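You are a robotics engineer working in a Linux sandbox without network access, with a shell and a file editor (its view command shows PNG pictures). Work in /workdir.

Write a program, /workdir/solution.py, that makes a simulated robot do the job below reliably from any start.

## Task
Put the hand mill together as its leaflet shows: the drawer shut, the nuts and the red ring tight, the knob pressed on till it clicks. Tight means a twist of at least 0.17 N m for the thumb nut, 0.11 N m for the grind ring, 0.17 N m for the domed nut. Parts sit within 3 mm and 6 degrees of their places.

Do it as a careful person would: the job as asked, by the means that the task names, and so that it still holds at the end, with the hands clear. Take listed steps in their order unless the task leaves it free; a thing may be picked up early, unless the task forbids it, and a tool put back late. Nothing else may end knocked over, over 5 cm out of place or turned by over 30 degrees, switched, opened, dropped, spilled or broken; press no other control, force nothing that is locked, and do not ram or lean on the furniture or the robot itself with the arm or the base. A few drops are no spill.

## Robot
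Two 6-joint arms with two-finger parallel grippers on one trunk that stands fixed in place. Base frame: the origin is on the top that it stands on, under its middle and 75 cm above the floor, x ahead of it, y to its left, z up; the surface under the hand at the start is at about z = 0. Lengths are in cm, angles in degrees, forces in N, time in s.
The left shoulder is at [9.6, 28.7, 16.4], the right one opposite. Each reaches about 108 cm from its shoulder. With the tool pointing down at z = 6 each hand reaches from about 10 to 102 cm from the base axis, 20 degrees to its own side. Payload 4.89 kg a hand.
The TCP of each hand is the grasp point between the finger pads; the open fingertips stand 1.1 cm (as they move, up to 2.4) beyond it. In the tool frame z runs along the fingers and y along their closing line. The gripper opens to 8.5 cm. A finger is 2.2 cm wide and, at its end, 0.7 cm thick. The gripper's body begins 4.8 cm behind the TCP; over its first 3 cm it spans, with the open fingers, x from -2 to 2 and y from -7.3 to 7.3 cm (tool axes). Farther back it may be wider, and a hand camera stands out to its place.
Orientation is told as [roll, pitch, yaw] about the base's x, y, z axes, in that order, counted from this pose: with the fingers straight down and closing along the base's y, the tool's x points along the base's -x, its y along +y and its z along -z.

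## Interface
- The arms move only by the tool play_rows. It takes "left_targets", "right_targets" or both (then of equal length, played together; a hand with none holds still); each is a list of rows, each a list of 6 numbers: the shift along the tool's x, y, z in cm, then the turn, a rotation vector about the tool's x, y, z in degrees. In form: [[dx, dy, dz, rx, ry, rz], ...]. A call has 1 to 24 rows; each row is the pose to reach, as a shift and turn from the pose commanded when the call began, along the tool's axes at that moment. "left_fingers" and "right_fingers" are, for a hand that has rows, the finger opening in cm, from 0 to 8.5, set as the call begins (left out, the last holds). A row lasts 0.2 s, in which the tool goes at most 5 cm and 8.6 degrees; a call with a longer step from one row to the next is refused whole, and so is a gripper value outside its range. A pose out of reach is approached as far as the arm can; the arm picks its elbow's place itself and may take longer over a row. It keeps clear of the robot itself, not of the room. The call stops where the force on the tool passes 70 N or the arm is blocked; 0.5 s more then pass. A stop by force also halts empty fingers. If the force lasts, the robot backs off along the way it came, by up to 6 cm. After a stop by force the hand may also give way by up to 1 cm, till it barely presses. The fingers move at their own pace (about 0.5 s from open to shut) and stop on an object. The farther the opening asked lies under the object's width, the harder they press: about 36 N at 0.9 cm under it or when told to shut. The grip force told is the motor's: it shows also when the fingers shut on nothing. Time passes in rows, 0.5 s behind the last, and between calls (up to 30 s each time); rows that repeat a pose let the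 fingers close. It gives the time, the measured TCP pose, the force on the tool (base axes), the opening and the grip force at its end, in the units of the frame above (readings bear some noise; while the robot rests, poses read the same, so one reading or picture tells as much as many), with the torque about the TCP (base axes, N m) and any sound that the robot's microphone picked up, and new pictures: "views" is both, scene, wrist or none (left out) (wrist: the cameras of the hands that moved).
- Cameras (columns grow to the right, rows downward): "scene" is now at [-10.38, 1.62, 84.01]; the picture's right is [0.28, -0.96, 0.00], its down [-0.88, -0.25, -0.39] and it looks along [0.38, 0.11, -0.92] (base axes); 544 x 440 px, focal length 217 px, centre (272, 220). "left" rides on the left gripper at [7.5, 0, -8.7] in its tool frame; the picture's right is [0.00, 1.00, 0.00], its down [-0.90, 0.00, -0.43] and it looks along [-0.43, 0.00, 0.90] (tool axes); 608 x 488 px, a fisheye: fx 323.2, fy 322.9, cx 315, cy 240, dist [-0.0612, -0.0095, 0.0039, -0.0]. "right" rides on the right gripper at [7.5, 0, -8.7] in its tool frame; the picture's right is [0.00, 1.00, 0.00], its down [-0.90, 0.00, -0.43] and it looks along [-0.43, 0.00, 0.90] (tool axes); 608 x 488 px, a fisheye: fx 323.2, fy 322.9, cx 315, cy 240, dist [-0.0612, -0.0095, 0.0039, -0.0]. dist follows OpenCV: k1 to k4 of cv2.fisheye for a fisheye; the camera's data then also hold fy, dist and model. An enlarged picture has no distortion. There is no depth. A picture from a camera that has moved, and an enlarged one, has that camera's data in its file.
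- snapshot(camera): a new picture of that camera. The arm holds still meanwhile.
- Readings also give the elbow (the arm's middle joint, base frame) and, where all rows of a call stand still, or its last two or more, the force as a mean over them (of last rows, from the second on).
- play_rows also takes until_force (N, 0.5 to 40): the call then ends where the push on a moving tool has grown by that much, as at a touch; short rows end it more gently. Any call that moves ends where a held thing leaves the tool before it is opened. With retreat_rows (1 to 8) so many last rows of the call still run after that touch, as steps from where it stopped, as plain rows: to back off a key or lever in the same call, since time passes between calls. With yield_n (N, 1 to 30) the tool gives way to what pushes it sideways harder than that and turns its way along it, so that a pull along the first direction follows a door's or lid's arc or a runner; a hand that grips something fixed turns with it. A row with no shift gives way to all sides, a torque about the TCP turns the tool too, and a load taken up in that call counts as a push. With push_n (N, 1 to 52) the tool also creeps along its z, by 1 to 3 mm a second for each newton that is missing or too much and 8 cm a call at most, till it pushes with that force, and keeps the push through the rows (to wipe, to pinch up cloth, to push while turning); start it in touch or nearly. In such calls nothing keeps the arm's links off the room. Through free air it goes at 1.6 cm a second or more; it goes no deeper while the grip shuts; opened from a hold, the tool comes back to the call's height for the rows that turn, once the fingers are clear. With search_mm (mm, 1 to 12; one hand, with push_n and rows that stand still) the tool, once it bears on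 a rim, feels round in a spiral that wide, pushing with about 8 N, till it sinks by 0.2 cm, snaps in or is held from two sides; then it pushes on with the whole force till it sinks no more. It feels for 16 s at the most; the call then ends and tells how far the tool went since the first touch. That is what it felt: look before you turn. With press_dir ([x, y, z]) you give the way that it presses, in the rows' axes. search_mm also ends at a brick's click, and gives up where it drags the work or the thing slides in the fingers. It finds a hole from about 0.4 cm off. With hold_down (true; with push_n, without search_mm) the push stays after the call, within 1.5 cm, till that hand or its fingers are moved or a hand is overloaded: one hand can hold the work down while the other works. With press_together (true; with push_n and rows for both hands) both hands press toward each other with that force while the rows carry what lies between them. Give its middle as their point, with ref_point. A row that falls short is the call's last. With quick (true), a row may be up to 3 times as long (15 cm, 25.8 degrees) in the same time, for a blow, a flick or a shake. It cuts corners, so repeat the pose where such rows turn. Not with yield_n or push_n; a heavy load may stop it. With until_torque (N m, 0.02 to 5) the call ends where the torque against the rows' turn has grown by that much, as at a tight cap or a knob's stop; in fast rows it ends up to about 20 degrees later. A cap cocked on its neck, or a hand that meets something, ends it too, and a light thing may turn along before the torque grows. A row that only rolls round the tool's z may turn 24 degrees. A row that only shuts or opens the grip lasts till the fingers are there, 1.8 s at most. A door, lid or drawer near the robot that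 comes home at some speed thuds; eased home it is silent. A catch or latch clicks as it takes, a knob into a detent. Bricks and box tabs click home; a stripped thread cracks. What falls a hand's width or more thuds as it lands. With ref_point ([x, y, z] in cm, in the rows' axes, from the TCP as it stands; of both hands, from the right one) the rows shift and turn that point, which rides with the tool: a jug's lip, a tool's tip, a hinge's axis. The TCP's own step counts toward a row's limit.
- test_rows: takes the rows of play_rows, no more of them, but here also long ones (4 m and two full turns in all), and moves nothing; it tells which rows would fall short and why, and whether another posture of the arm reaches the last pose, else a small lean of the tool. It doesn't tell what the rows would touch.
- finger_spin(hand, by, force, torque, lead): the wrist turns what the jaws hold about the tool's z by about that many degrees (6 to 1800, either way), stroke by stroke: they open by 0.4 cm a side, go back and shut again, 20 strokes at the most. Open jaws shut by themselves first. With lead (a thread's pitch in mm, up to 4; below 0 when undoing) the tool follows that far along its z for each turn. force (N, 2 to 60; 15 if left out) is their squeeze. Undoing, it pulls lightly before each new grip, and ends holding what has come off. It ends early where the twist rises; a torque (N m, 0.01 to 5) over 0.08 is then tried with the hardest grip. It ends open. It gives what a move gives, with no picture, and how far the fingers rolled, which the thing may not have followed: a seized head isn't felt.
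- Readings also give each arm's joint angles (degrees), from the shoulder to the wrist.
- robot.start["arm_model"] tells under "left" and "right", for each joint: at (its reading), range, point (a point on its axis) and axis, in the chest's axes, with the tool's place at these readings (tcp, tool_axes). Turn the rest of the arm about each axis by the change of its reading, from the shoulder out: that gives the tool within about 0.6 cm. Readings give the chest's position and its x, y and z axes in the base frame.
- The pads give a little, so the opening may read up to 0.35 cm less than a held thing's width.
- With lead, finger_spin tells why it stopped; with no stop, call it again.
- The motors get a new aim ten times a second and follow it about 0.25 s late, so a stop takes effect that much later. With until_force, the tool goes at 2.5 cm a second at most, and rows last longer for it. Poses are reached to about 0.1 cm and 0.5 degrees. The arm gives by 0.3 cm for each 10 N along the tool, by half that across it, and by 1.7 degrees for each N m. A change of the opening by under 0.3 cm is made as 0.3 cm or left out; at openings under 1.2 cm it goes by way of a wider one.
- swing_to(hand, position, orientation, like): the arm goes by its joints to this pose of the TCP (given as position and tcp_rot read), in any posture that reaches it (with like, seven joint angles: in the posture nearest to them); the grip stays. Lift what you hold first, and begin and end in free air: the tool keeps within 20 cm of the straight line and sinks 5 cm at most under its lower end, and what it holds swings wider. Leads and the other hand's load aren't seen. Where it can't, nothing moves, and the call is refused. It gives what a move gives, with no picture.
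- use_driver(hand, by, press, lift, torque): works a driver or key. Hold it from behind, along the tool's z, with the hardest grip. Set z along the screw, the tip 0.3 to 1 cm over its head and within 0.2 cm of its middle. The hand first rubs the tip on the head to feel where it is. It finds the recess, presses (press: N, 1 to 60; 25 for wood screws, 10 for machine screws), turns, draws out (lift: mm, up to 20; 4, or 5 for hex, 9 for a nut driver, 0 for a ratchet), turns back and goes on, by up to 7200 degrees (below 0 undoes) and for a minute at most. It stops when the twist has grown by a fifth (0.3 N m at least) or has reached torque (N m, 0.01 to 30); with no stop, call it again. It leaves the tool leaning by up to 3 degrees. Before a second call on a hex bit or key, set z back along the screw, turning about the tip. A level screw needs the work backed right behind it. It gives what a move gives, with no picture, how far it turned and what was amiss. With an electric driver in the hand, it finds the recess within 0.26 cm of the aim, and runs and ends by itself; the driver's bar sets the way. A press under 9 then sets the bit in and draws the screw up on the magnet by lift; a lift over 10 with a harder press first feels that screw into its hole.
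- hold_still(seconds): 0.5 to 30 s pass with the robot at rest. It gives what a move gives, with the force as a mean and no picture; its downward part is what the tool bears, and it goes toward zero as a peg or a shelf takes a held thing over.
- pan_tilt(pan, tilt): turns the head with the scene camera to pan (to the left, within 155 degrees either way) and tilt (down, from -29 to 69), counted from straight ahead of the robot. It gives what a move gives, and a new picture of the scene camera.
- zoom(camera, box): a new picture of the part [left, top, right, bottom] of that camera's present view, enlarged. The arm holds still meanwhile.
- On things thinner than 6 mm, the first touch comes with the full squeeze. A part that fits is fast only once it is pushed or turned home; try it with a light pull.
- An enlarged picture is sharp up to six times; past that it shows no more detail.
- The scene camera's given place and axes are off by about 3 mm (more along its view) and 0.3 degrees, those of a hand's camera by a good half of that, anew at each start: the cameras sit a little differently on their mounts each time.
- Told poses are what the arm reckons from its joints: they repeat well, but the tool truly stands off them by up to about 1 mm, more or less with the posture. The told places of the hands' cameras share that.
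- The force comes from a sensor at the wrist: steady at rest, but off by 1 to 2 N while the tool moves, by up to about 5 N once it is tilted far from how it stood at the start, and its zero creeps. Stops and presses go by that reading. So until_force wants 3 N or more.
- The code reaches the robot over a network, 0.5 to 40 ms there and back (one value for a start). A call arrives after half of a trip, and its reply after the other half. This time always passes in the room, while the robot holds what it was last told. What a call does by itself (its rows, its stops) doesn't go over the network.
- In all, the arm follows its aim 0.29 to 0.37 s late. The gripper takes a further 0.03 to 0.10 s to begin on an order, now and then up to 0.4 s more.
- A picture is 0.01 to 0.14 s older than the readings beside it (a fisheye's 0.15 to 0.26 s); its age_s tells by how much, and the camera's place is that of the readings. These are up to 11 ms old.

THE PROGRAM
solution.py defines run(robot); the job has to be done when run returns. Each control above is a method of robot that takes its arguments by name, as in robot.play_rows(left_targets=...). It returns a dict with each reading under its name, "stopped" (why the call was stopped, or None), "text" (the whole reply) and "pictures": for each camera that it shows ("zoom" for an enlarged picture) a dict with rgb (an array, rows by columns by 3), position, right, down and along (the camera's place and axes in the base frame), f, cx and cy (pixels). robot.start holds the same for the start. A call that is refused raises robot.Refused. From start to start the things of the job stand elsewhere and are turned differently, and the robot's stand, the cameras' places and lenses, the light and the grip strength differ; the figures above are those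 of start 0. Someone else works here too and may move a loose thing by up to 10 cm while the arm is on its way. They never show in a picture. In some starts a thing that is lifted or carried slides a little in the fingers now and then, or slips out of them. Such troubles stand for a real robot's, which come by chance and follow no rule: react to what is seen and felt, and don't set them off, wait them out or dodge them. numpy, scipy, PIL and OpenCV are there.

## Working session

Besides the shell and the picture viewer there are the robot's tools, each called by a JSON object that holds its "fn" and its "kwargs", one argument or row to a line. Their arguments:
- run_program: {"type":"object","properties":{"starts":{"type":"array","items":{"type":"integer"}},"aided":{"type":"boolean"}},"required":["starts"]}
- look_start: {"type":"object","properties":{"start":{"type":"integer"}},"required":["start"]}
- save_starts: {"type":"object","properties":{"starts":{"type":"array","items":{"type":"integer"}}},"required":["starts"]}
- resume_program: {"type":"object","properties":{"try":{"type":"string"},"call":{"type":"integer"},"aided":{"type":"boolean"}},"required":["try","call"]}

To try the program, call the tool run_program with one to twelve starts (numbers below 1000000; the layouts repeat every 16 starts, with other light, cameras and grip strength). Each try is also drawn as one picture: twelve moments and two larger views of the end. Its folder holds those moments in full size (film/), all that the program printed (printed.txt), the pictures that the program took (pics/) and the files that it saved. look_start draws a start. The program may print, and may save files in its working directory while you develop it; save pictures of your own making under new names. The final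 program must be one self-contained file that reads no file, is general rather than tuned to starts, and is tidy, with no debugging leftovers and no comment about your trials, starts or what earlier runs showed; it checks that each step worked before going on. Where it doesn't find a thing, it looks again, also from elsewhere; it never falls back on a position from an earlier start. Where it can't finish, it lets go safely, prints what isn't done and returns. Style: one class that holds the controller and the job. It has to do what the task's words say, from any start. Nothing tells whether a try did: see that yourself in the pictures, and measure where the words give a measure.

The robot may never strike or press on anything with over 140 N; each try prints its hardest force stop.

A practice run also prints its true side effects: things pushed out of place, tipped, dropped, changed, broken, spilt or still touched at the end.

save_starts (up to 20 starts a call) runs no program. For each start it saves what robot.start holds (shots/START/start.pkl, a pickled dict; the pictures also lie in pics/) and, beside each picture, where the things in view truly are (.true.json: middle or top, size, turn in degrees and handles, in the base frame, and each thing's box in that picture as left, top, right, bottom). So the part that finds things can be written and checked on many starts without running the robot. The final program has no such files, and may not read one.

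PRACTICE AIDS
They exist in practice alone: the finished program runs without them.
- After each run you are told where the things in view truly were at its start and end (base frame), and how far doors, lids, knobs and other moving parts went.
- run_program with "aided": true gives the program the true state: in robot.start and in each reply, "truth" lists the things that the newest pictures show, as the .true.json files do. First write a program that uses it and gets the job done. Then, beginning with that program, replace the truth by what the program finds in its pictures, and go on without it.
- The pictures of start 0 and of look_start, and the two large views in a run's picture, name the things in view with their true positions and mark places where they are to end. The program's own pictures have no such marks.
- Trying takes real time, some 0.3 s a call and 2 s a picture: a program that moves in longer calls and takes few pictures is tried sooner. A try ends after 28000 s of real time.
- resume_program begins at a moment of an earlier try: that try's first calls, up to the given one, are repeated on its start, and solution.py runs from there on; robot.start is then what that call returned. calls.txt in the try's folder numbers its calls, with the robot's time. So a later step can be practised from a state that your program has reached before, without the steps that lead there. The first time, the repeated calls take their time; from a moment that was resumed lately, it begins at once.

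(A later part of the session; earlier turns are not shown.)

```bash
cd /workdir; cat src/10_robot.py src/20_fit.py
```

```text
class MillBuilder:
    """The controller of both arms, and the job."""

    def __init__(self, robot):
        self.robot, self.now = robot, robot.start
        self.aim = {hand: self.tool(hand) for hand in HANDS}
        self.load = dict.fromkeys(HANDS)
        self.mount = {camera: np.eye(4) for camera in (*HANDS, "scene")}
        self.grey = {camera: np.full(3, 105.0) for camera in self.mount}
        self.lens = {camera: self.view_of(camera, shot) for camera, shot in robot.start["pictures"].items()}
        self.rest = {hand: min(self.joints(hand)[0], 0) for hand in HANDS}
        self.way_out = dict.fromkeys(HANDS)
        self.things, self.last_seen = {}, {}
        self.walls, self.right_edge = np.zeros((0, 3)), np.inf
        self.bay, self.crank_yaw, self.heard = None, 0, ""

    # ---------------------------------------------------------------- readings and plain moves
    def call(self, control, **arguments):
        reply = getattr(self.robot, control)(**arguments)
        self.heard += "".join(row for row in reply["text"].splitlines() if row.startswith("heard"))
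        if "left_position" in reply:
            self.now = reply
        return reply

    def tool(self, hand):
        turn = Rotation.from_euler("xyz", self.now[hand + "_tcp_rot"], degrees=True).as_matrix()
        return frame(self.now[hand + "_position"], turn * [-1, 1, -1])

    def joints(self, hand):
        return np.delete(self.now[hand + "_joint angles"], 2)

    def opening(self, hand):
        return float(np.clip(self.now[hand + "_opening"], 0, 8.5))

    def force(self, hand):
        return np.array(self.now[hand + "_ft_force"])

    def play(self, hand, poses, fingers=None, **options):
        """Takes the tool through the poses. Returns why it stopped early, or None."""
        if fingers is not None:
            options[hand + "_fingers"] = float(np.clip(fingers, 0, 8.5))
        for first in range(0, len(poses), 24):
            steps = inverse(self.aim[hand]) @ np.array(poses[first:first + 24])
            rows = [[*map(float, step[:3, 3]), *map(float, turn_of(step))] for step in steps]
            stopped = self.call("play_rows", **{hand + "_targets": rows}, **options)["stopped"]
            goal, there = self.aim[hand] @ steps[-1], self.tool(hand)
            arrived = not stopped and "push_n" not in options and np.less(gap(goal, there), (0.5, 2)).all()
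            self.aim[hand] = between(there, goal, 0.7) if arrived else there
            if stopped:
                return stopped
        return None

    def glide(self, hand, goal, step=4.0, **options):
        return self.play(hand, [*line(self.aim[hand], goal, step), goal], **options)

    def nudge(self, hand, by, step=4.0, **options):
        return self.glide(hand, shifted(self.aim[hand], by), step, **options)

    def set_fingers(self, hand, opening):
        self.play(hand, [self.aim[hand]] * 3, opening)

    # ---------------------------------------------------------------- keeping clear
    def body(self, hand):
        """The balls of an arm as it stands."""
        gripper = placed(self.tool(hand), gripper_balls(round(self.opening(hand), 1)))
        return np.vstack([gripper, arm_at(hand, self.joints(hand))[1]])

    def obstacles(self, without=()):
        clouds = [carry(thing.pose, thing.form.cloud) for name, thing in self.things.items()
                  if name not in without and thing.grip is None]
        return cKDTree(np.vstack([self.walls, *clouds]), balanced_tree=False, compact_nodes=False)

    def room(self, hand, joints, opening, obstacles, load=None, other=None):
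        """How much room the hand, its arm and its load have at these joint angles, 2.5 cm at the most."""
        room, valid = np.full(len(joints), -9.0), np.isfinite(joints).all(-1)
        if not valid.any():
            return room
        poses, arm = arm_at(hand, joints[valid])
        gripper = gripper_balls(round(opening, 1))
        gripper = gripper + np.outer(0.05 * np.maximum(-gripper[:, 2] - 2, 0), [0, 0, 0, 1])
        if load is not None:
            gripper = np.vstack([gripper, load])
        small, large = placed(poses, gripper[gripper[:, 3] < 1.3]), placed(poses, gripper[gripper[:, 3] >= 1.3])
        rooms = [np.full(len(poses), 2.5)]
        for balls in (small, large, arm + [0, 0, 0, 0.5]):
            near = obstacles.query(balls[..., :3], distance_upper_bound=balls[..., 3].max() + 2.5)[0]
            rooms.append((np.minimum(near, balls[..., 2]) - balls[..., 3]).min(1))
        hand_balls = np.concatenate([small[:, ::5], large[:, ::2]], 1)
        moving = np.concatenate([hand_balls, arm[:, SHOULDER_BALLS:]], 1)
        beside = BASES if other is None else np.vstack([BASES, other[other[:, 3] > 0.5][::2]])
        rooms += [apart(moving, MAST) + 1.0, apart(moving, beside) - 2.4, apart(hand_balls, arm[:, :UPPER_BALLS]) - 2.2]
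        room[valid] = np.min(rooms, 0)
        return room

    def carried(self, hand):
        """The balls of what the hand holds, in the tool's axes."""
        thing = self.load[hand]
        return None if thing is None else placed(thing.grip, load_balls(thing.kind))

    def route(self, hand, goal, opening):
        """Joint angles that lead to the goal: straight up, across, straight down. None if no way is clear."""
        obstacles, other, load = self.obstacles(), self.body(OTHER[hand]), self.carried(hand)
        marks = np.array([[0, 0, 0, 0], [7, 0, -9, 0], [0, 6, -6, 0]])

        def room_on(way):
            return self.room(hand, way, opening, obstacles, load, other)

        def allowed(way, ends, growth):
            """The room to ask for on the way: what there is at its ends, and more with the distance from them."""
            places = placed(arm_at(hand, np.vstack([way, *(end[0] for end in ends)]))[0], marks)
            return np.min([room - 0.1 + growth * np.linalg.norm(places[:-2] - place, axis=-1).max(1)
                           for (_, room), place in zip(ends, places[-2:])], 0)
        shafts = []
        for pose in (self.aim[hand], goal):
            way = joints_for(hand, [shifted(pose, up * Z) for up in np.arange(0, 36, 1.5)])
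            room = room_on(way)
            shafts.append(list(itertools.takewhile(lambda stop: stop[1] > max(min(room[0], 0.15) - 0.12, -8), zip(way, room))))
        stops = [[k for k in (0, 2, 5, 9, 14, 20) if k < len(shaft)] for shaft in shafts]
        bends = np.vstack([np.zeros(6), np.outer((1, 2), (8, -14, 6, -8, 0, 0)),
                           np.random.default_rng(0).normal((-5, -10, -5, 0, 0, 0), (18, 12, 15, 15, 10, 25), (30, 6))])
        options = []
        for i, j, k in itertools.product(*stops, range(len(bends))):
            first, last = shafts[0][i][0], shafts[1][j][0]
            middle = (first + last) / 2 + bends[k]
            if np.less(JOINT_RANGE[0], middle).all() and np.less(middle, JOINT_RANGE[1]).all():
                options.append((2 * (i + j) + 2 * k + np.abs([first - middle, last - middle]).max(1).sum(), i, j, middle))
        best, lowest = None, np.inf
        for tried, (cost, i, j, middle) in enumerate(sorted(options, key=lambda option: option[0])):
            if cost >= lowest or (best is not None and tried > 60):
                break
            tops = shafts[0][i], shafts[1][j]
            way = np.vstack([np.linspace(a, b, int(np.abs(a - b).max() / 2.5) + 2)
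                             for a, b in itertools.pairwise([tops[0][0], middle, tops[1][0]])])
            least = np.minimum(allowed(way, tops, 0.15), 0.8)
            if (room_on(way[2::5]) > least[2::5]).all() and ((room := room_on(way)) > least).all():
                cost += 40 * max((np.minimum(allowed(way, (shafts[0][0], shafts[1][0]), 0.1), 2.5) - room).max(), 0)
                if cost < lowest:
                    rise, fall = ([joints for joints, _ in shaft[:k + 1]] for shaft, k in zip(shafts, (i, j)))
                    best, lowest = np.vstack([rise, way, fall[::-1]]), cost
        return best

    def travel(self, hand, goal, fingers=None, needed=True):
        """Goes to the goal through free air. Unless it is needed, it may return False for want of a way."""
        way = self.route(hand, goal, max(fingers or 0, self.opening(hand)))
        if way is None:
            if needed:
                raise RuntimeError(f"the {hand} hand has no clear way")
            return False
        poses, rows = arm_at(hand, way)[0], [self.aim[hand]]
        for pose, following in itertools.pairwise(poses):
            if np.greater(gap(rows[-1], following), (4.5, 7)).any():
                rows += list(line(rows[-1], pose, 4.5))
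        rows += [*line(rows[-1], goal, 2.5), goal]
        self.way_out[hand] = None
        stopped = self.play(hand, rows[1:], fingers)
        if stopped or np.greater(gap(self.tool(hand), goal), (1, 4)).any():
            raise RuntimeError(f"the {hand} hand did not arrive: {stopped}")
        self.way_out[hand] = goal[:3, 3]
        return True

    def back_out(self, hand):
        """Goes straight back to where the hand's last travel ended."""
        if self.way_out[hand] is not None:
            self.nudge(hand, self.way_out[hand] - self.aim[hand][:3, 3], 1.2)

    def parked(self, hand):
        """The tool's pose and the arm's balls when it is drawn back, high and to its own side."""
        pose, arm = arm_at(hand, np.array([self.rest[hand], -10, 84, 74, 90, self.rest[hand]]))
        return pose, np.vstack([placed(pose, gripper_balls(8.5)), arm])

    def is_parked(self, hand):
        return gap(self.tool(hand), self.parked(hand)[0])[0] < 3

    def park(self, hand):
        if not self.is_parked(hand):
            self.travel(hand, self.parked(hand)[0])

    # ---------------------------------------------------------------- pictures
    def view_of(self, camera, shot):
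        axes = Rotation.from_matrix(np.column_stack([shot["right"], shot["down"], shot["along"]])).as_matrix()
        told = frame(shot["position"], axes)
        view = Record(camera=camera, rgb=shot["rgb"], told=told, pose=told @ self.mount[camera], dist=shot.get("dist"),
                      f=np.array([shot["f"], shot.get("fy", shot["f"])]), centre=np.array([shot["cx"], shot["cy"]]),
                      layers={}, tool=told @ inverse(HAND_CAMERA))
        balls = np.vstack([self.body("left"), self.body("right"), BASES, MAST[:4]])
        rays = balls[:, :3] - told[:3, 3]
        lengths, corners = np.linalg.norm(rays, axis=1), sight(view, np.multiply(shot["rgb"].shape[1::-1], [[0], [0.5], [1]]))
        spans = np.degrees(np.arcsin(np.minimum((balls[:, 3] + 0.3) / lengths, 1)))
        field = angle(corners, corners[1]).max() + 5
        view.balls = balls[(lengths > balls[:, 3] + 2.2) & (angle(rays, corners[1]) < field + spans)]
        view.held = {thing.name: (thing.form, self.tool(hand) @ thing.grip, 0.15)
                     for hand, thing in self.load.items() if thing}
        view.grey = self.table_colour(view)
        return view

    def table_colour(self, view):
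        """The table's grey as this camera gives it, taken anew from each picture that shows much of the table."""
        points = grid_round((30, 8), (20, 34), 1.5)
        points = points[self.in_sight(view, points, [])]
        if len(points) > 350:
            colours = sample(view.rgb, project(view, points)[None])[0] + 1.0
            tints = np.diff(np.log(colours))
            alike = (np.abs(tints - tints[::10, None]) < 0.08).all(-1)
            self.grey[view.camera] = np.median(colours[alike[alike.sum(1).argmax()]], 0)
        return self.grey[view.camera]

    def picture(self, camera, points=None):
        """A new picture: the whole view, or enlarged round these points."""
        if points is None:
            return self.view_of(camera, self.call("snapshot", camera=camera)["pictures"][camera])
        lens = self.lens[camera]
        if camera in HANDS:
            lens.pose = self.tool(camera) @ HAND_CAMERA @ self.mount[camera]
        pixels, size = project(lens, points), np.array(lens.rgb.shape[1::-1])
        half = np.clip(np.ptp(pixels, axis=0).max() * 0.55 + 12, 45, 210)
        middle = np.clip((pixels.min(0) + pixels.max(0)) / 2, half, size - half)
        box = [int(edge) for edge in (*(middle - half), *(middle + half))]
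        return self.view_of(camera, self.call("zoom", camera=camera, box=box)["pictures"]["zoom"])

    def screens(self, *without):
        """The things that may hide others, as posed shapes."""
        return [(thing.form, thing.pose, 0.2 if name == "leaflet" else -0.12) for name, thing in self.things.items()
                if name not in without and thing.grip is None]

    @staticmethod
    def layer(view, level):
        """The picture halved level times and smoothed, with the table's grey as its unit."""
        if level not in view.layers:
            image = view.rgb.astype(np.float32)
            for _ in range(level):
                image = cv2.resize(image, None, fx=0.5, fy=0.5, interpolation=cv2.INTER_AREA)
            view.layers[level] = cv2.GaussianBlur(image, (0, 0), 0.8) / view.grey.astype(np.float32)
        return view.layers[level]

    @staticmethod
    def unscreened(eye, points, balls, screens):
        """Which points have none of these balls and posed shapes between them and the eye."""
        middle = points.mean(0)
        size = np.linalg.norm(points - middle, axis=1).max()
        seen = ~behind(balls[covers(balls, middle[None], eye, size + 0.1)[0]], points, eye, 0.1)
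        for form, pose, margin in screens:
            near = seen & behind(np.append(carry(pose, form.middle), form.size)[None], points, eye, max(margin, 0))
            if near.any():
                seen[near] = ~hidden(form, pose, points[near], eye, margin)
        return seen

    def in_sight(self, view, points, screens):
        """Which points the picture shows."""
        eye, pixels = view.pose[:3, 3], project(view, points)
        seen = ((pixels > 2) & (pixels < np.array(view.rgb.shape[1::-1]) - 2)).all(-1)
        seen &= unit(points - eye) @ view.pose[:3, 2] > 0.6
        if seen.any():
            seen[seen] = self.unscreened(eye, points[seen], view.balls, screens)
        return seen

    # ---------------------------------------------------------------- fitting shapes to edges
    def outline(self, form, pose, view, screens=()):
        """Points of the shape's edges that the view shows, and the step along the edge at each."""
        rows = form.edges
        toward = carry(inverse(pose), view.pose[:3, 3]) - rows[:, :3]
        one, two = dot(toward, rows[:, 6:9]) > 0, dot(toward, rows[:, 9:12]) > 0
        rows = rows[(one != two) | (one & (rows[:, 12] > 0))]
        points = carry(pose, rows[:, :3])
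        own = [(form, pose, -0.015)] * (len(form.solids) > 1)
        seen = self.in_sight(view, points, [*own, *screens, *(held for held in view.held.values() if held[0] is not form)])
        return points[seen], rows[seen, 3:6] @ pose[:3, :3].T

    def edge_equations(self, form, pose, view, reach, screens, pivot):
        """For each edge point: how a shift and a turn of the shape move it across the edge in the picture,
        how far off the picture's edge lies (both in cm), how clear that edge is, and the length it stands for."""
        points, steps = self.outline(form, pose, view, screens)
        if len(points) < 4:
            return np.zeros((0, 6)), np.zeros(0), np.zeros(0), np.zeros(0)
        pixels = project(view, points)
        moves = np.stack([project(view, points + 0.01 * axis) - pixels for axis in (X, Y, Z)], -1) / 0.01
        along = np.einsum("nij,nj->ni", moves, steps)
        across = unit(along[:, ::-1] * [1, -1])
        slopes = np.einsum("ni,nij->nj", across, moves)
        scale = np.linalg.norm(slopes, axis=1) + 1e-6
        level = int(np.clip(np.log2(reach * np.median(scale) / 4), 0, 3))
        span = max(reach * np.median(scale) / 2 ** level, 2.0)
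        offsets = np.arange(-np.ceil(span) - 2, np.ceil(span) + 2.1, 0.5)
        lines = pixels[:, None] / 2 ** level + offsets[:, None] * across[:, None]
        side = 1.5 * across[:, None, ::-1] * [1, -1]
        values = sum(sample(self.layer(view, level), lines + k * side) for k in (-1, 0, 1)) / 3
        strength = np.linalg.norm(values[:, 3:] - values[:, :-3], axis=-1)
        before, here, after = strength[:, :-2], strength[:, 1:-1], strength[:, 2:]
        places = offsets[1:-4] + 0.75 + 0.25 * (after - before) / np.maximum(2 * here - before - after, 1e-6)
        contrast = here / (values[:, 2:-3].mean(-1) + 0.3)
        clear = (here >= before) * (here > after) * contrast ** 2 / (contrast ** 2 + 0.08 ** 2)
        best = np.arange(len(points)), (clear * np.sqrt(contrast) * np.exp(-np.minimum(places / span, 9) ** 2)).argmax(1)
        slopes /= scale[:, None]
        return (np.hstack([slopes, np.radians(np.cross(points - pivot, slopes))]),
                np.clip(places[best], -99, 99) * 2 ** level / scale, clear[best], np.linalg.norm(along, axis=1) / scale)

    def fit(self, form, pose, views, give, reaches, screens=(), axes=np.eye(3), about=(0, 0, 0), mount_give=(0,) * 6):
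        """Draws the pose to the edges in the views. give: how freely it may shift along the axes and turn about
        them, round its point about; mount_give: the same for the camera on its mount.
        Returns the pose and the share of its edges that are seen there."""
        basis, mount = np.kron(np.eye(2), axes) * give, np.diag(mount_give)
        total, share = np.zeros(12), 0.0
        for reach in reaches:
            parts, pivot = [], carry(pose, about)
            for view in views:
                slopes, *rest = self.edge_equations(form, pose, view, reach, screens, pivot)
                lever = np.radians(np.cross(pivot - view.pose[:3, 3], slopes[:, :3]))
                camera = -np.hstack([slopes[:, :3], slopes[:, 3:] + lever]) @ np.kron(np.eye(2), view.pose[:3, :3])
                parts.append([np.hstack([slopes @ basis, camera @ mount]), *rest])
            slopes, gaps, clear, lengths = (np.concatenate(p) for p in zip(*parts))
            if len(gaps) < 8:
                return pose, 0.0
            step = np.zeros(12)
            for width in (1.0, 0.5, 0.3):
                near = 1 / (1 + ((gaps - slopes @ step) / (width * reach)) ** 2) ** 2
                weights = clear * near * np.sqrt(lengths) / (0.5 * reach) ** 2
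                step = np.linalg.solve((slopes.T * weights) @ slopes + np.eye(12), slopes.T @ (weights * gaps) - total)
            share = (clear * lengths) @ (np.abs(gaps - slopes @ step) < 0.6 * reach) / lengths.sum()
            total += step
            move, slip = basis @ step[:6], mount @ step[6:]
            pose = shifted(turned(pose, move[3:], pivot), move[:3])
            for view in views:
                view.pose = view.pose @ frame(slip[:3], slip[3:])
        return pose, share

    # ---------------------------------------------------------------- close looks
    def vantage(self, points, near, without=(), others=(), hands=HANDS):
        """A hand and a pose from which its camera sees the points well, and not as the other views do; or None."""
        target, obstacles = (points.min(0) + points.max(0)) / 2, self.obstacles()
        options, points = [], thinned(points, 30)[0]
        for hand in hands:
            poses, costs = [], []
            for yaw, lean, more in itertools.product(range(0, 360, 20), (0, -14, 14, -28), (0, 5, 11, 19)):
                poses.append(looking_at(target, near + more, yaw, lean))
                way = target - carry(poses[-1], HAND_CAMERA[:3, 3])
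                costs.append(more / 12 + abs(lean) / 40 + 0.3 * self.is_parked(hand) + max(target[1] * MIRROR[hand][1], 0) / 80
                             + sum(max(42 - angle(way, target - view.pose[:3, 3]), 0) / 10 for view in others))
            joints = joints_for(hand, poses)
            costs += np.abs(joints - self.joints(hand)).max(1) / 250 + strain(joints)
            options += [(cost, hand, pose, row) for cost, pose, row in zip(costs, poses, joints) if np.isfinite(cost)]
        best, lowest = None, np.inf
        for cost, hand, pose, joints in sorted(options, key=lambda option: option[0]):
            if cost >= lowest:
                break
            other = self.parked(OTHER[hand])[1]
            if self.room(hand, joints[None], 8.5, obstacles, None, other)[0] > 1.5:
                balls = np.vstack([arm_at(hand, joints)[1], other, BASES, MAST[:4]])
                cost += 5 * (1 - self.unscreened(carry(pose, HAND_CAMERA[:3, 3]), points, balls, self.screens(*without)).mean())
                if cost < lowest:
                    best, lowest = (hand, pose), cost
        return best

    def look(self, points, near, without=(), others=(), hands=HANDS):
        """An enlarged picture of the points by one of the hands, or None if neither gets there."""
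        while hands and (found := self.vantage(points, near, without, others, hands)):
            hand, pose = found
            self.park(OTHER[hand])
            if self.travel(hand, pose, 8.5, needed=False):
                return self.picture(hand, points)
            hands = set(hands) - {hand}
        return None

    def calibrate(self, hand):
        """Finds how the hand's camera sits on its mount, and the case's pose, from views all round the case."""
        case, views, fits = self.things["case"], [], []
        self.park(OTHER[hand])
        for yaw, lean in ((-140, -18), (-70, 5), (0, -25), (70, 0), (140, -18)):
            for far, less, turn in itertools.product((24, 31, 38), (1, 0.4, -0.3), (0, 20, -20)):
                pose = looking_at(carry(case.pose, DECK * Z), far, yaw + turn, lean * less)
                room = self.room(hand, joints_for(hand, [pose]), 8.5, self.obstacles(), None, self.body(OTHER[hand]))[0]
                if room > 1.5 and self.travel(hand, pose, 8.5, needed=False):
                    views.append(self.picture(hand, carry(case.pose, case.form.corners)))
                    break
        if len(views) < 3:
            raise RuntimeError(f"the {hand} hand does not get round the case")
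        give, screens = (1, 1, 0.03, 0.05, 0.05, 3), self.screens("case")
        for quarter in (0, 90):
            copies = [Record(**vars(view)) for view in views]
            pose, _ = self.fit(case.form, case.pose @ frame(turn=quarter * Z), copies, give, (1.3, 0.9, 0.6, 0.4), screens)
            pose, share = self.fit(case.form, flat(pose), copies, give, (0.4, 0.3, 0.2, 0.15, 0.1, 0.08, 0.06), screens,
                                   mount_give=(0.2, 0.2, 0.2, 0.25, 0.25, 0.25))
            fits.append((self.agreement(case.form, pose, copies, screens, 0)[0], share, pose, copies))
        self.say("quarters", np.array([one[:2] for one in fits]).T.flatten())
        _, share, pose, views = max(fits, key=lambda one: one[0])
        self.trace("calibrated", case, views, pose, share)
        if share < 0.35:
            raise RuntimeError(f"the {hand} camera could not be checked on the case")
        self.mount[hand] = inverse(views[0].told) @ views[0].pose
        self.move_case(pose)

    def openness(self, pose):
        """Above 0 if the case, taken at this pose, shows its opening where it should: two jambs, and no wall's foot."""
        lines = [(np.linspace((x, -5.41, 2.2), (x, -5.41, 4.2), 20), X) for x in (-4.63, 4.63)]
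        lines.append((np.linspace((-4, -5.41, FLOOR), (4, -5.41, FLOOR), 20), Z))
        view = self.look(carry(pose, np.vstack([points for points, _ in lines])), 24)
        if view is None:
            return 0.0
        steps = [abs(np.log(np.divide(*(sample(view.rgb, project(view, carry(pose, points + side * across))[None]).mean() + 2
                                        for side in (-0.22, 0.22))))) for points, across in lines]
        self.trace("openness " + str(np.array(steps)), self.things["case"], [view], pose, 0)
        return (steps[0] + steps[1]) / 2 - steps[2]

    def move_case(self, pose):
        """Notes the case's pose, and with it those of the parts on it."""
        change = pose @ inverse(self.things["case"].pose)
        for thing in self.things.values():
            if thing.fitted or thing.name == "case":
                thing.pose = change @ thing.pose
```

```bash
cd /workdir; cat src/25_find.py src/30_survey.py
```

```text
    # ---------------------------------------------------------------- finding things
    def paint_maps(self, view):
        """How much the pixels of the halved picture look like each paint. Grey ones have to stand out as well."""
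        if "paints" not in view.layers:
            image = cv2.resize(view.rgb, None, fx=0.5, fy=0.5, interpolation=cv2.INTER_AREA)
            logs = np.log((image + 2.0) / (view.grey + 2)).astype(np.float32)
            colours = np.dstack([-np.diff(logs), logs.mean(-1)])
            window = int(np.clip(2 * view.f[0] / view.pose[2, 3], 4, 90)) * 2 + 1
            change = logs - np.log((cv2.medianBlur(image, window) + 2.0) / (view.grey + 2))
            fine = cv2.GaussianBlur(np.log(view.rgb.mean(-1, dtype=np.float32) + 2), (0, 0), max(window / 70, 0.7))
            specks = cv2.morphologyEx(fine, cv2.MORPH_TOPHAT, np.ones((window // 6 * 2 + 1,) * 2))
            specks = cv2.GaussianBlur(np.clip(specks - 0.05, 0, 0.4), (0, 0), window / 14)[::2, ::2]
            marks = {"steel": ramp(specks, 0, 0.08), "ivory": ramp(specks, 0, 0.08), "white": ramp(change[..., 2], 0.1, 0.4),
                     "black": ramp(-change.mean(-1), 0.05, 0.25)}
            maps = [np.exp(-0.5 * (((colours - row[:3]) / row[3:]) ** 2).sum(-1)) * marks.get(paint, 1)
                    for paint, row in PAINTS.items()]
            view.layers["paints"] = np.array([cv2.GaussianBlur(one, (0, 0), 0.8) for one in maps], np.float16)
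        return view.layers["paints"]

    def open_map(self, view, name):
        """Which pixels of the halved picture show neither the robot nor a known thing, the board apart."""
        size = self.paint_maps(view).shape[:0:-1]
        pixels = np.stack(np.meshgrid(*(np.arange(3, 2 * length, 6) for length in size)), -1)
        points, eye = at_height(view, pixels, 0).reshape(-1, 3), view.pose[:3, 3]
        if "robot" not in view.layers:
            view.layers["robot"] = ~behind(view.balls, points, eye, 0.3) & (unit(points - eye) @ view.pose[:3, 2] > 0.6)
        screens = [(form, pose, 0.5) for form, pose, _ in [*self.screens(name, "board"), *view.held.values()]]
        shown = view.layers["robot"] & self.unscreened(eye, points, view.balls[:0], screens)
        return np.pad(cv2.resize(shown.reshape(pixels.shape[:2]).astype(np.uint8), size), 1)

    def resemblance(self, probes, poses, views, masks, picks=slice(None)):
        """For each pose: how much better the colours suit the thing on it than round it."""
        points, normals, paints, on = (rows[picks] for rows in vars(probes).values())
        sums = np.zeros((2, len(poses), len(points)))
        for view, mask in zip(views, masks):
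            toward = view.pose[:3, 3] - poses[:, :3, 3]
            near = np.flatnonzero(unit(toward) @ view.pose[:3, 2] < -0.4)
            turns, toward = poses[near, :3, :3], toward[near]
            pixels = project(view, points @ turns.transpose(0, 2, 1) + poses[near, None, :3, 3]) / 2
            u, v = np.clip(pixels + 1, 0, np.array(mask.shape[::-1]) - 1).astype(int).transpose(2, 0, 1)
            sharp = np.minimum(view.f[0] / np.linalg.norm(toward, axis=1, keepdims=True) / 8, 1)
            weights = mask[v, u] * ramp((unit(toward)[:, None] @ turns)[:, 0] @ normals.T, -0.1, 0.3) * sharp
            sums[0, near] += weights * np.pad(self.paint_maps(view), ((0, 0), (1, 1), (1, 1)))[paints, v, u]
            sums[1, near] += weights
        inside, outside = (sums[0][:, part].sum(1) / (sums[1][:, part].sum(1) + 0.2 * part.sum() + 1e-6) for part in (on, ~on))
        return inside - outside

    def support(self, points, margin=0.0):
        """The height of what these points lie over: the board, grown by the margin, or the table."""
        if "board" not in self.things:
            return np.zeros(np.shape(points)[:-1])
        local = carry(inverse(self.things["board"].pose), points)
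        return BOARD_TOP * (np.abs(local[..., :2]) < SHAPES["board"].corners.max(0)[:2] + margin).all(-1)

    def likelihood(self, places):
        """Places behind the leaflets' row or toward the neighbour's work count for less."""
        if "leaflet" not in self.things:
            return 1.0
        return 0.55 ** np.add(places[:, 0] > self.foot() + 1, places[:, 1] < self.right_edge, dtype=float)

    def guesses(self, name, views, places):
        """The poses on these places that suit the colours best, with their scores."""
        kind = kind_of(name)
        tilt, size = tilts_of(kind)[0], SHAPES[kind].size
        probes, masks = probes_of(kind, tilt), [self.open_map(view, name) for view in views]
        places = places + np.outer(self.support(places) * (size < 8), Z)
        places = places[self.unscreened(1000 * Z, places + 0.5 * Z, MAST[:1], self.screens(name))]
        yaws = [0] if kind == "leaflet" or kind in BANDS and not any(tilt) else range(0, 360, 12)

        def lying(yaw):
            return resting(kind, tilt, yaw) + np.pad(places[:, :, None], ((0, 0), (0, 1), (3, 0)))
        central = np.argsort(np.linalg.norm(carry(resting(kind, tilt), probes.points)[:, :2], axis=1) + 99 * ~probes.on)[:8]
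        rough = self.resemblance(probes, lying(0), views, masks, central)
        places = places[np.argsort(-rough * self.likelihood(places))[:4000 // len(yaws) + 500]]
        poses = np.vstack([lying(yaw) for yaw in yaws])
        middles, found = np.tile(places, (len(yaws), 1)), []
        scores = self.resemblance(probes, poses, views, masks) * self.likelihood(middles)
        while len(found) < 8 and scores.max() > max([0.03, *(0.3 * score for score, _ in found)]):
            best = scores.argmax()
            found.append((scores[best], poses[best]))
            scores[np.linalg.norm(middles - middles[best], axis=1) < size + 0.5] = 0
        return found

    def agreement(self, form, pose, views, screens, blur, shifts=np.zeros((1, 3))):
        """For each shift of the pose: how much of the shape's outline runs along edges in the views."""
        total = np.zeros(len(shifts))
        for view in views:
            points, steps = self.outline(form, pose, view, screens)
            if len(points) < 4:
                continue
            moves = (project(view, points[0] + 0.01 * np.eye(3)) - project(view, points[0])) / 0.01
            scale = np.linalg.norm(moves) / 2 ** 0.5
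            level = int(scale > 25)
            key = "edges", level, max(round(blur * scale / 2 ** level), 0.6)
            if key not in view.layers:
                image = self.layer(view, level)
                slope = (cv2.Sobel(image, -1, 1, 0) + 1j * cv2.Sobel(image, -1, 0, 1)) / (image.mean(-1, keepdims=True) + 0.3)
                grain = (slope ** 2).sum(-1) / ((np.abs(slope) ** 2).sum(-1) + 0.2 ** 2)
                view.layers[key] = cv2.GaussianBlur(np.dstack([grain.real, grain.imag]), (0, 0), key[2])
            pixels = project(view, points)
            along = (project(view, points + steps) - pixels) @ [1, 1j] / scale
            across = -along ** 2 / (np.abs(along) + 1e-9)
            grain = sample(view.layers[key], (pixels + (shifts @ moves)[:, None]) / 2 ** level)
            total += grain[..., 0] @ across.real + grain[..., 1] @ across.imag - 0.15 * np.abs(along).sum()
        return total / len(views) / (2 * np.pi * form.size)

    def candidates(self, name, views, middles, span):
        """Poses within the span of the middles where the thing may lie, the likeliest first."""
        kind, ranked = kind_of(name), []
        form, middles = SHAPES[kind], np.array(middles)
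        places = grid_round((middles.min(0) + middles.max(0)) / 2, np.ptp(middles, axis=0) / 2 + span,
                            np.clip(form.size / 5, 0.4, 1))
        reaches = np.multiply((1, 0.6, 0.4, 0.3), np.interp(form.size, (2.5, 4.5, 11), (0.7, 1.3, 2)))
        for score, pose in self.guesses(name, views, places):
            give = (1, 1, 0.02, 0.1, 0.1, 0 if kind in BANDS and form.size < 5 else 8)
            pose, share = self.fit(form, pose, views, give, reaches, self.screens(name), about=form.middle)
            ranked.append((share * score ** 0.5, pose))
        self.say("candidates", name, *[f"{show(pose)} {rank:.2f}" for rank, pose in sorted(ranked, key=lambda one: -one[0])[:4]])
        return [pose for _, pose in sorted(ranked, key=lambda one: -one[0])]

    def postures(self, kind, guess):
        """The ways in which a thing may lie at the guess, and whether its tilt is loose in each."""
        place = carry(guess, SHAPES[kind].middle)
        if kind == "spindle" and tilt_of(guess) < 10:
            return [(guess, False)]
        postures = []
        for tilt, height in itertools.product(tilts_of(kind), {float(self.support(place, margin)) for margin in (-1.5, 1.0)}):
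            loose = np.linalg.norm(tilt) % 180 > 1 or kind == "crank" and any(tilt)
            yaws = (range(0, 360, 22 if loose else 360) if kind in BANDS and kind != "spindle" else
                    yaw_of(guess) + np.add.outer(np.arange(0, 360, 90), (-5, -2, 0, 2, 5)).flatten())
            postures += [(resting(kind, tilt, yaw, (*place[:2], height)), loose) for yaw in yaws]
        return postures

    def recognise(self, name, views, guess):
        """How the thing near the guess lies, from close views: its pose, the agreement of its edges,
        and its lead over any other way to lie."""
        kind, screens, starts, found = kind_of(name), self.screens(name), {False: [], True: []}, []
        form = SHAPES[kind]
        for pose, loose in self.postures(kind, guess):
            shifts = np.vstack([grid_round((0, 0), 1.2 + form.size / 9, 0.12) + up * Z for up in (0, 0.25)[:1 + loose]])
            scores = self.agreement(form, pose, views, screens, 0.06, shifts)
            starts[loose].append((scores.max(), shifted(pose, shifts[scores.argmax()])))
        for loose, count in ((False, 5), (True, 8)):
            spin = 0 if kind in BANDS and not loose else 5
            give = (0.3, 0.3, 0.3, 10, 10, spin) if loose else (0.3, 0.3, 0.02, 0.1, 0.1, spin)
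            for _, pose in sorted(starts[loose], key=lambda one: -one[0])[:count]:
                pose, _ = self.fit(form, pose, views, give, (0.2, 0.15, 0.1, 0.1, 0.07, 0.06), screens, about=form.middle)
                score = self.agreement(form, pose, views, screens, 0)[0]
                found.append((score * (0.88 if loose else 1), tidied(kind, pose)))
        score, pose = max(found, key=lambda one: one[0])
        axis = 0 if kind in ("drawer", "crank") else 2
        rivals = [other for other, rival in found if angle(rival[:3, axis], pose[:3, axis]) > 20]
        probes = probes_of(kind, max(tilts_of(kind), key=lambda tilt: frame(turn=tilt)[2, :3] @ pose[2, :3]))
        colour = self.resemblance(probes, pose[None], views, [self.open_map(view, name) for view in views])[0]
        return Record(pose=pose, score=score / CLARITY[name], lead=1 - max(rivals, default=0) / max(score, 0.01),
                      colour=1.0 if kind == "spindle" and tilt_of(pose) < 10 else colour)


    # ---------------------------------------------------------------- the survey of the table
    def foot(self):
        """The x at which the leaflet stands on the table."""
        leaflet = self.things["leaflet"]
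        return carry(leaflet.pose, leaflet.form.corners)[:, 0].min()

    def fence(self):
        """Walls to keep off: the room's, the row in which the leaflets stand, and a lid over the neighbour's work.
        The last two give way where a part has been seen."""
        foot = self.foot()
        places = np.array([carry(thing.pose, thing.form.middle) for name, thing in self.things.items() if name != "leaflet"])
        self.right_edge = min(self.right_edge, self.things["board"].pose[1, 3] - 17, places[:, 1].min() - 6.5)
        ys = np.arange(-70.0, 110)
        ys = ys[(np.abs(ys - self.things["leaflet"].pose[1, 3]) > 21)
                & (np.abs(ys - places[places[:, 0] > foot - 3, 1:2]) > 11).all(0)]
        self.walls = np.array([(foot + 0.55 * z, y, z) for y in ys for z in range(28)]
                              + [(foot + 20, y, z) for y in range(-60, 100, 3) for z in range(0, 90, 3)]
                              + [(x, -54, z) for x in range(-20, 80, 3) for z in range(0, 90, 3)]
                              + [(foot - back, self.right_edge - y, 12.5) for back in range(5, 36) for y in range(14)])
        self.walls = self.walls[np.linalg.norm(self.walls - SHOULDER, axis=1) > 24]

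    def overview(self, pan, tilt):
        """Whole pictures of the head and of both parked hands."""
        for hand in HANDS:
            self.park(hand)
        self.lens["scene"] = self.view_of("scene", self.call("pan_tilt", pan=pan, tilt=tilt)["pictures"]["scene"])
        return [self.lens["scene"], *(self.picture(hand) for hand in HANDS)]

    def find_workplace(self):
        """Finds the case, the board and the leaflet, and checks both hands' cameras on the case."""
        views, wanted = [], {"case", "board", "leaflet"}
        for pan, tilt in ((15, 66), (40, 55), (-10, 55)):
            views += self.overview(pan, tilt)
            self.things = {}
            for name, middle, span in (("case", (32, 15), (34, 45)), ("board", (32, 0), (34, 45)), ("leaflet", (62, 15), (18, 30))):
                if poses := self.candidates(name, views, [middle], span):
                    self.things[name] = new_thing(name, poses[0])
                    self.trace("wide", self.things[name], views, poses[0], 0)
            if wanted <= set(self.things):
                self.fence()
                for hand in HANDS:
                    self.calibrate(hand)
                self.move_case(max((self.things["case"].pose @ frame(turn=yaw * Z) for yaw in (0, 180)), key=self.openness))
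                return
        raise RuntimeError(f"not found: {', '.join(wanted - set(self.things))}")

    def inspect(self, name, guess):
        """Looks at the guess closely from two sides, and from more while it is in doubt how the thing lies."""
        form, views, found = SHAPES[kind_of(name)], [], None
        while len(views) < 4 and (len(views) < 2 or found.score > 0.6 and found.lead < 0.12):
            view = self.look(carry(guess, form.corners), 21 + form.size, [name], views, [v.camera for v in views[:1]] or HANDS)
            if view is None:
                break
            views.append(view)
            if len(views) > 1:
                found = self.recognise(name, views, guess)
                self.judge(name, views, guess, found)
        return found

    def find(self, name, guesses):
        """Inspects the guesses till one of them clearly is the thing, or takes the best that is good enough."""
        best = None
        for guess in guesses[:4]:
            found = self.inspect(name, guess)
            if found and found.score > (best.score if best else 0.6) and found.colour > 0.08:
                best = found
                if best.score > 0.75 and best.colour > 0.15:
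                    break
        if best:
            self.things[name] = new_thing(name, best.pose)
            self.fence()

    def spindle_stands(self, views):
        """Where the spindle may stand in the board, the likelier first. That also tells which way the board lies."""
        board = self.things["board"]
        pose, _ = self.fit(board.form, board.pose, views, (1, 1, 0.02, 0.05, 0.05, 3), (1.2, 0.8, 0.5, 0.3, 0.2), self.screens("board"))
        poses = [flat(pose), flat(pose) @ frame(turn=180 * Z)]
        scores = [self.agreement(SHAPES["spindle"], pose @ SPINDLE_STAND, views, self.screens("spindle"), 0.1,
                                 grid_round((0, 0), 0.5, 0.1)).max() for pose in poses]
        self.say("stands", show(pose), np.array(scores))
        board.pose = poses[np.argmax(scores)]
        return [board.pose @ SPINDLE_STAND]

    def search(self, names, middles):
        """Looks over the table round the middles for those parts that are not known, if need be from two sides."""
        span, others = (14.5, 16), [[self.lens["scene"]] for _ in middles]
        for _ in range(2):
            if set(names) <= set(self.things):
                return
            views = []
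            for middle, earlier in zip(middles, others):
                if view := self.look(grid_round(middle, span, 4.8) + Z, 36, others=earlier):
                    views.append(view)
                    earlier[:] = [view]
            self.keep("tiles", views)
            for name in names:
                if name == "spindle" and name not in self.things:
                    self.find(name, self.spindle_stands(views))
                if name not in self.things:
                    self.find(name, self.candidates(name, views, middles, np.add(span, 4)))

    def search_table(self):
        """Searches the whole workplace for all parts that are not known."""
        corner = np.array([self.foot(), self.things["board"].pose[1, 3]])
        self.search(CLARITY, corner + [(-37.5, -9), (-8.5, -9), (-8.5, 22.5), (-8.5, 54), (-37.5, 54), (-37.5, 22.5)])

    def forget(self, thing):
        """Notes that a thing is no longer sure to be where it was."""
        self.last_seen[thing.name] = thing.pose[:2, 3]
        if thing.name != "case":
            del self.things[thing.name]

    def located(self, name):
        """The part; if it is not known, it is searched for, first where it was last seen."""
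        if name not in self.things and name in self.last_seen:
            self.search([name], [self.last_seen[name]])
        if name not in self.things:
            self.search_table()
        if name not in self.things:
            raise RuntimeError(f"the {name} is nowhere to be seen")
        return self.things[name]
```

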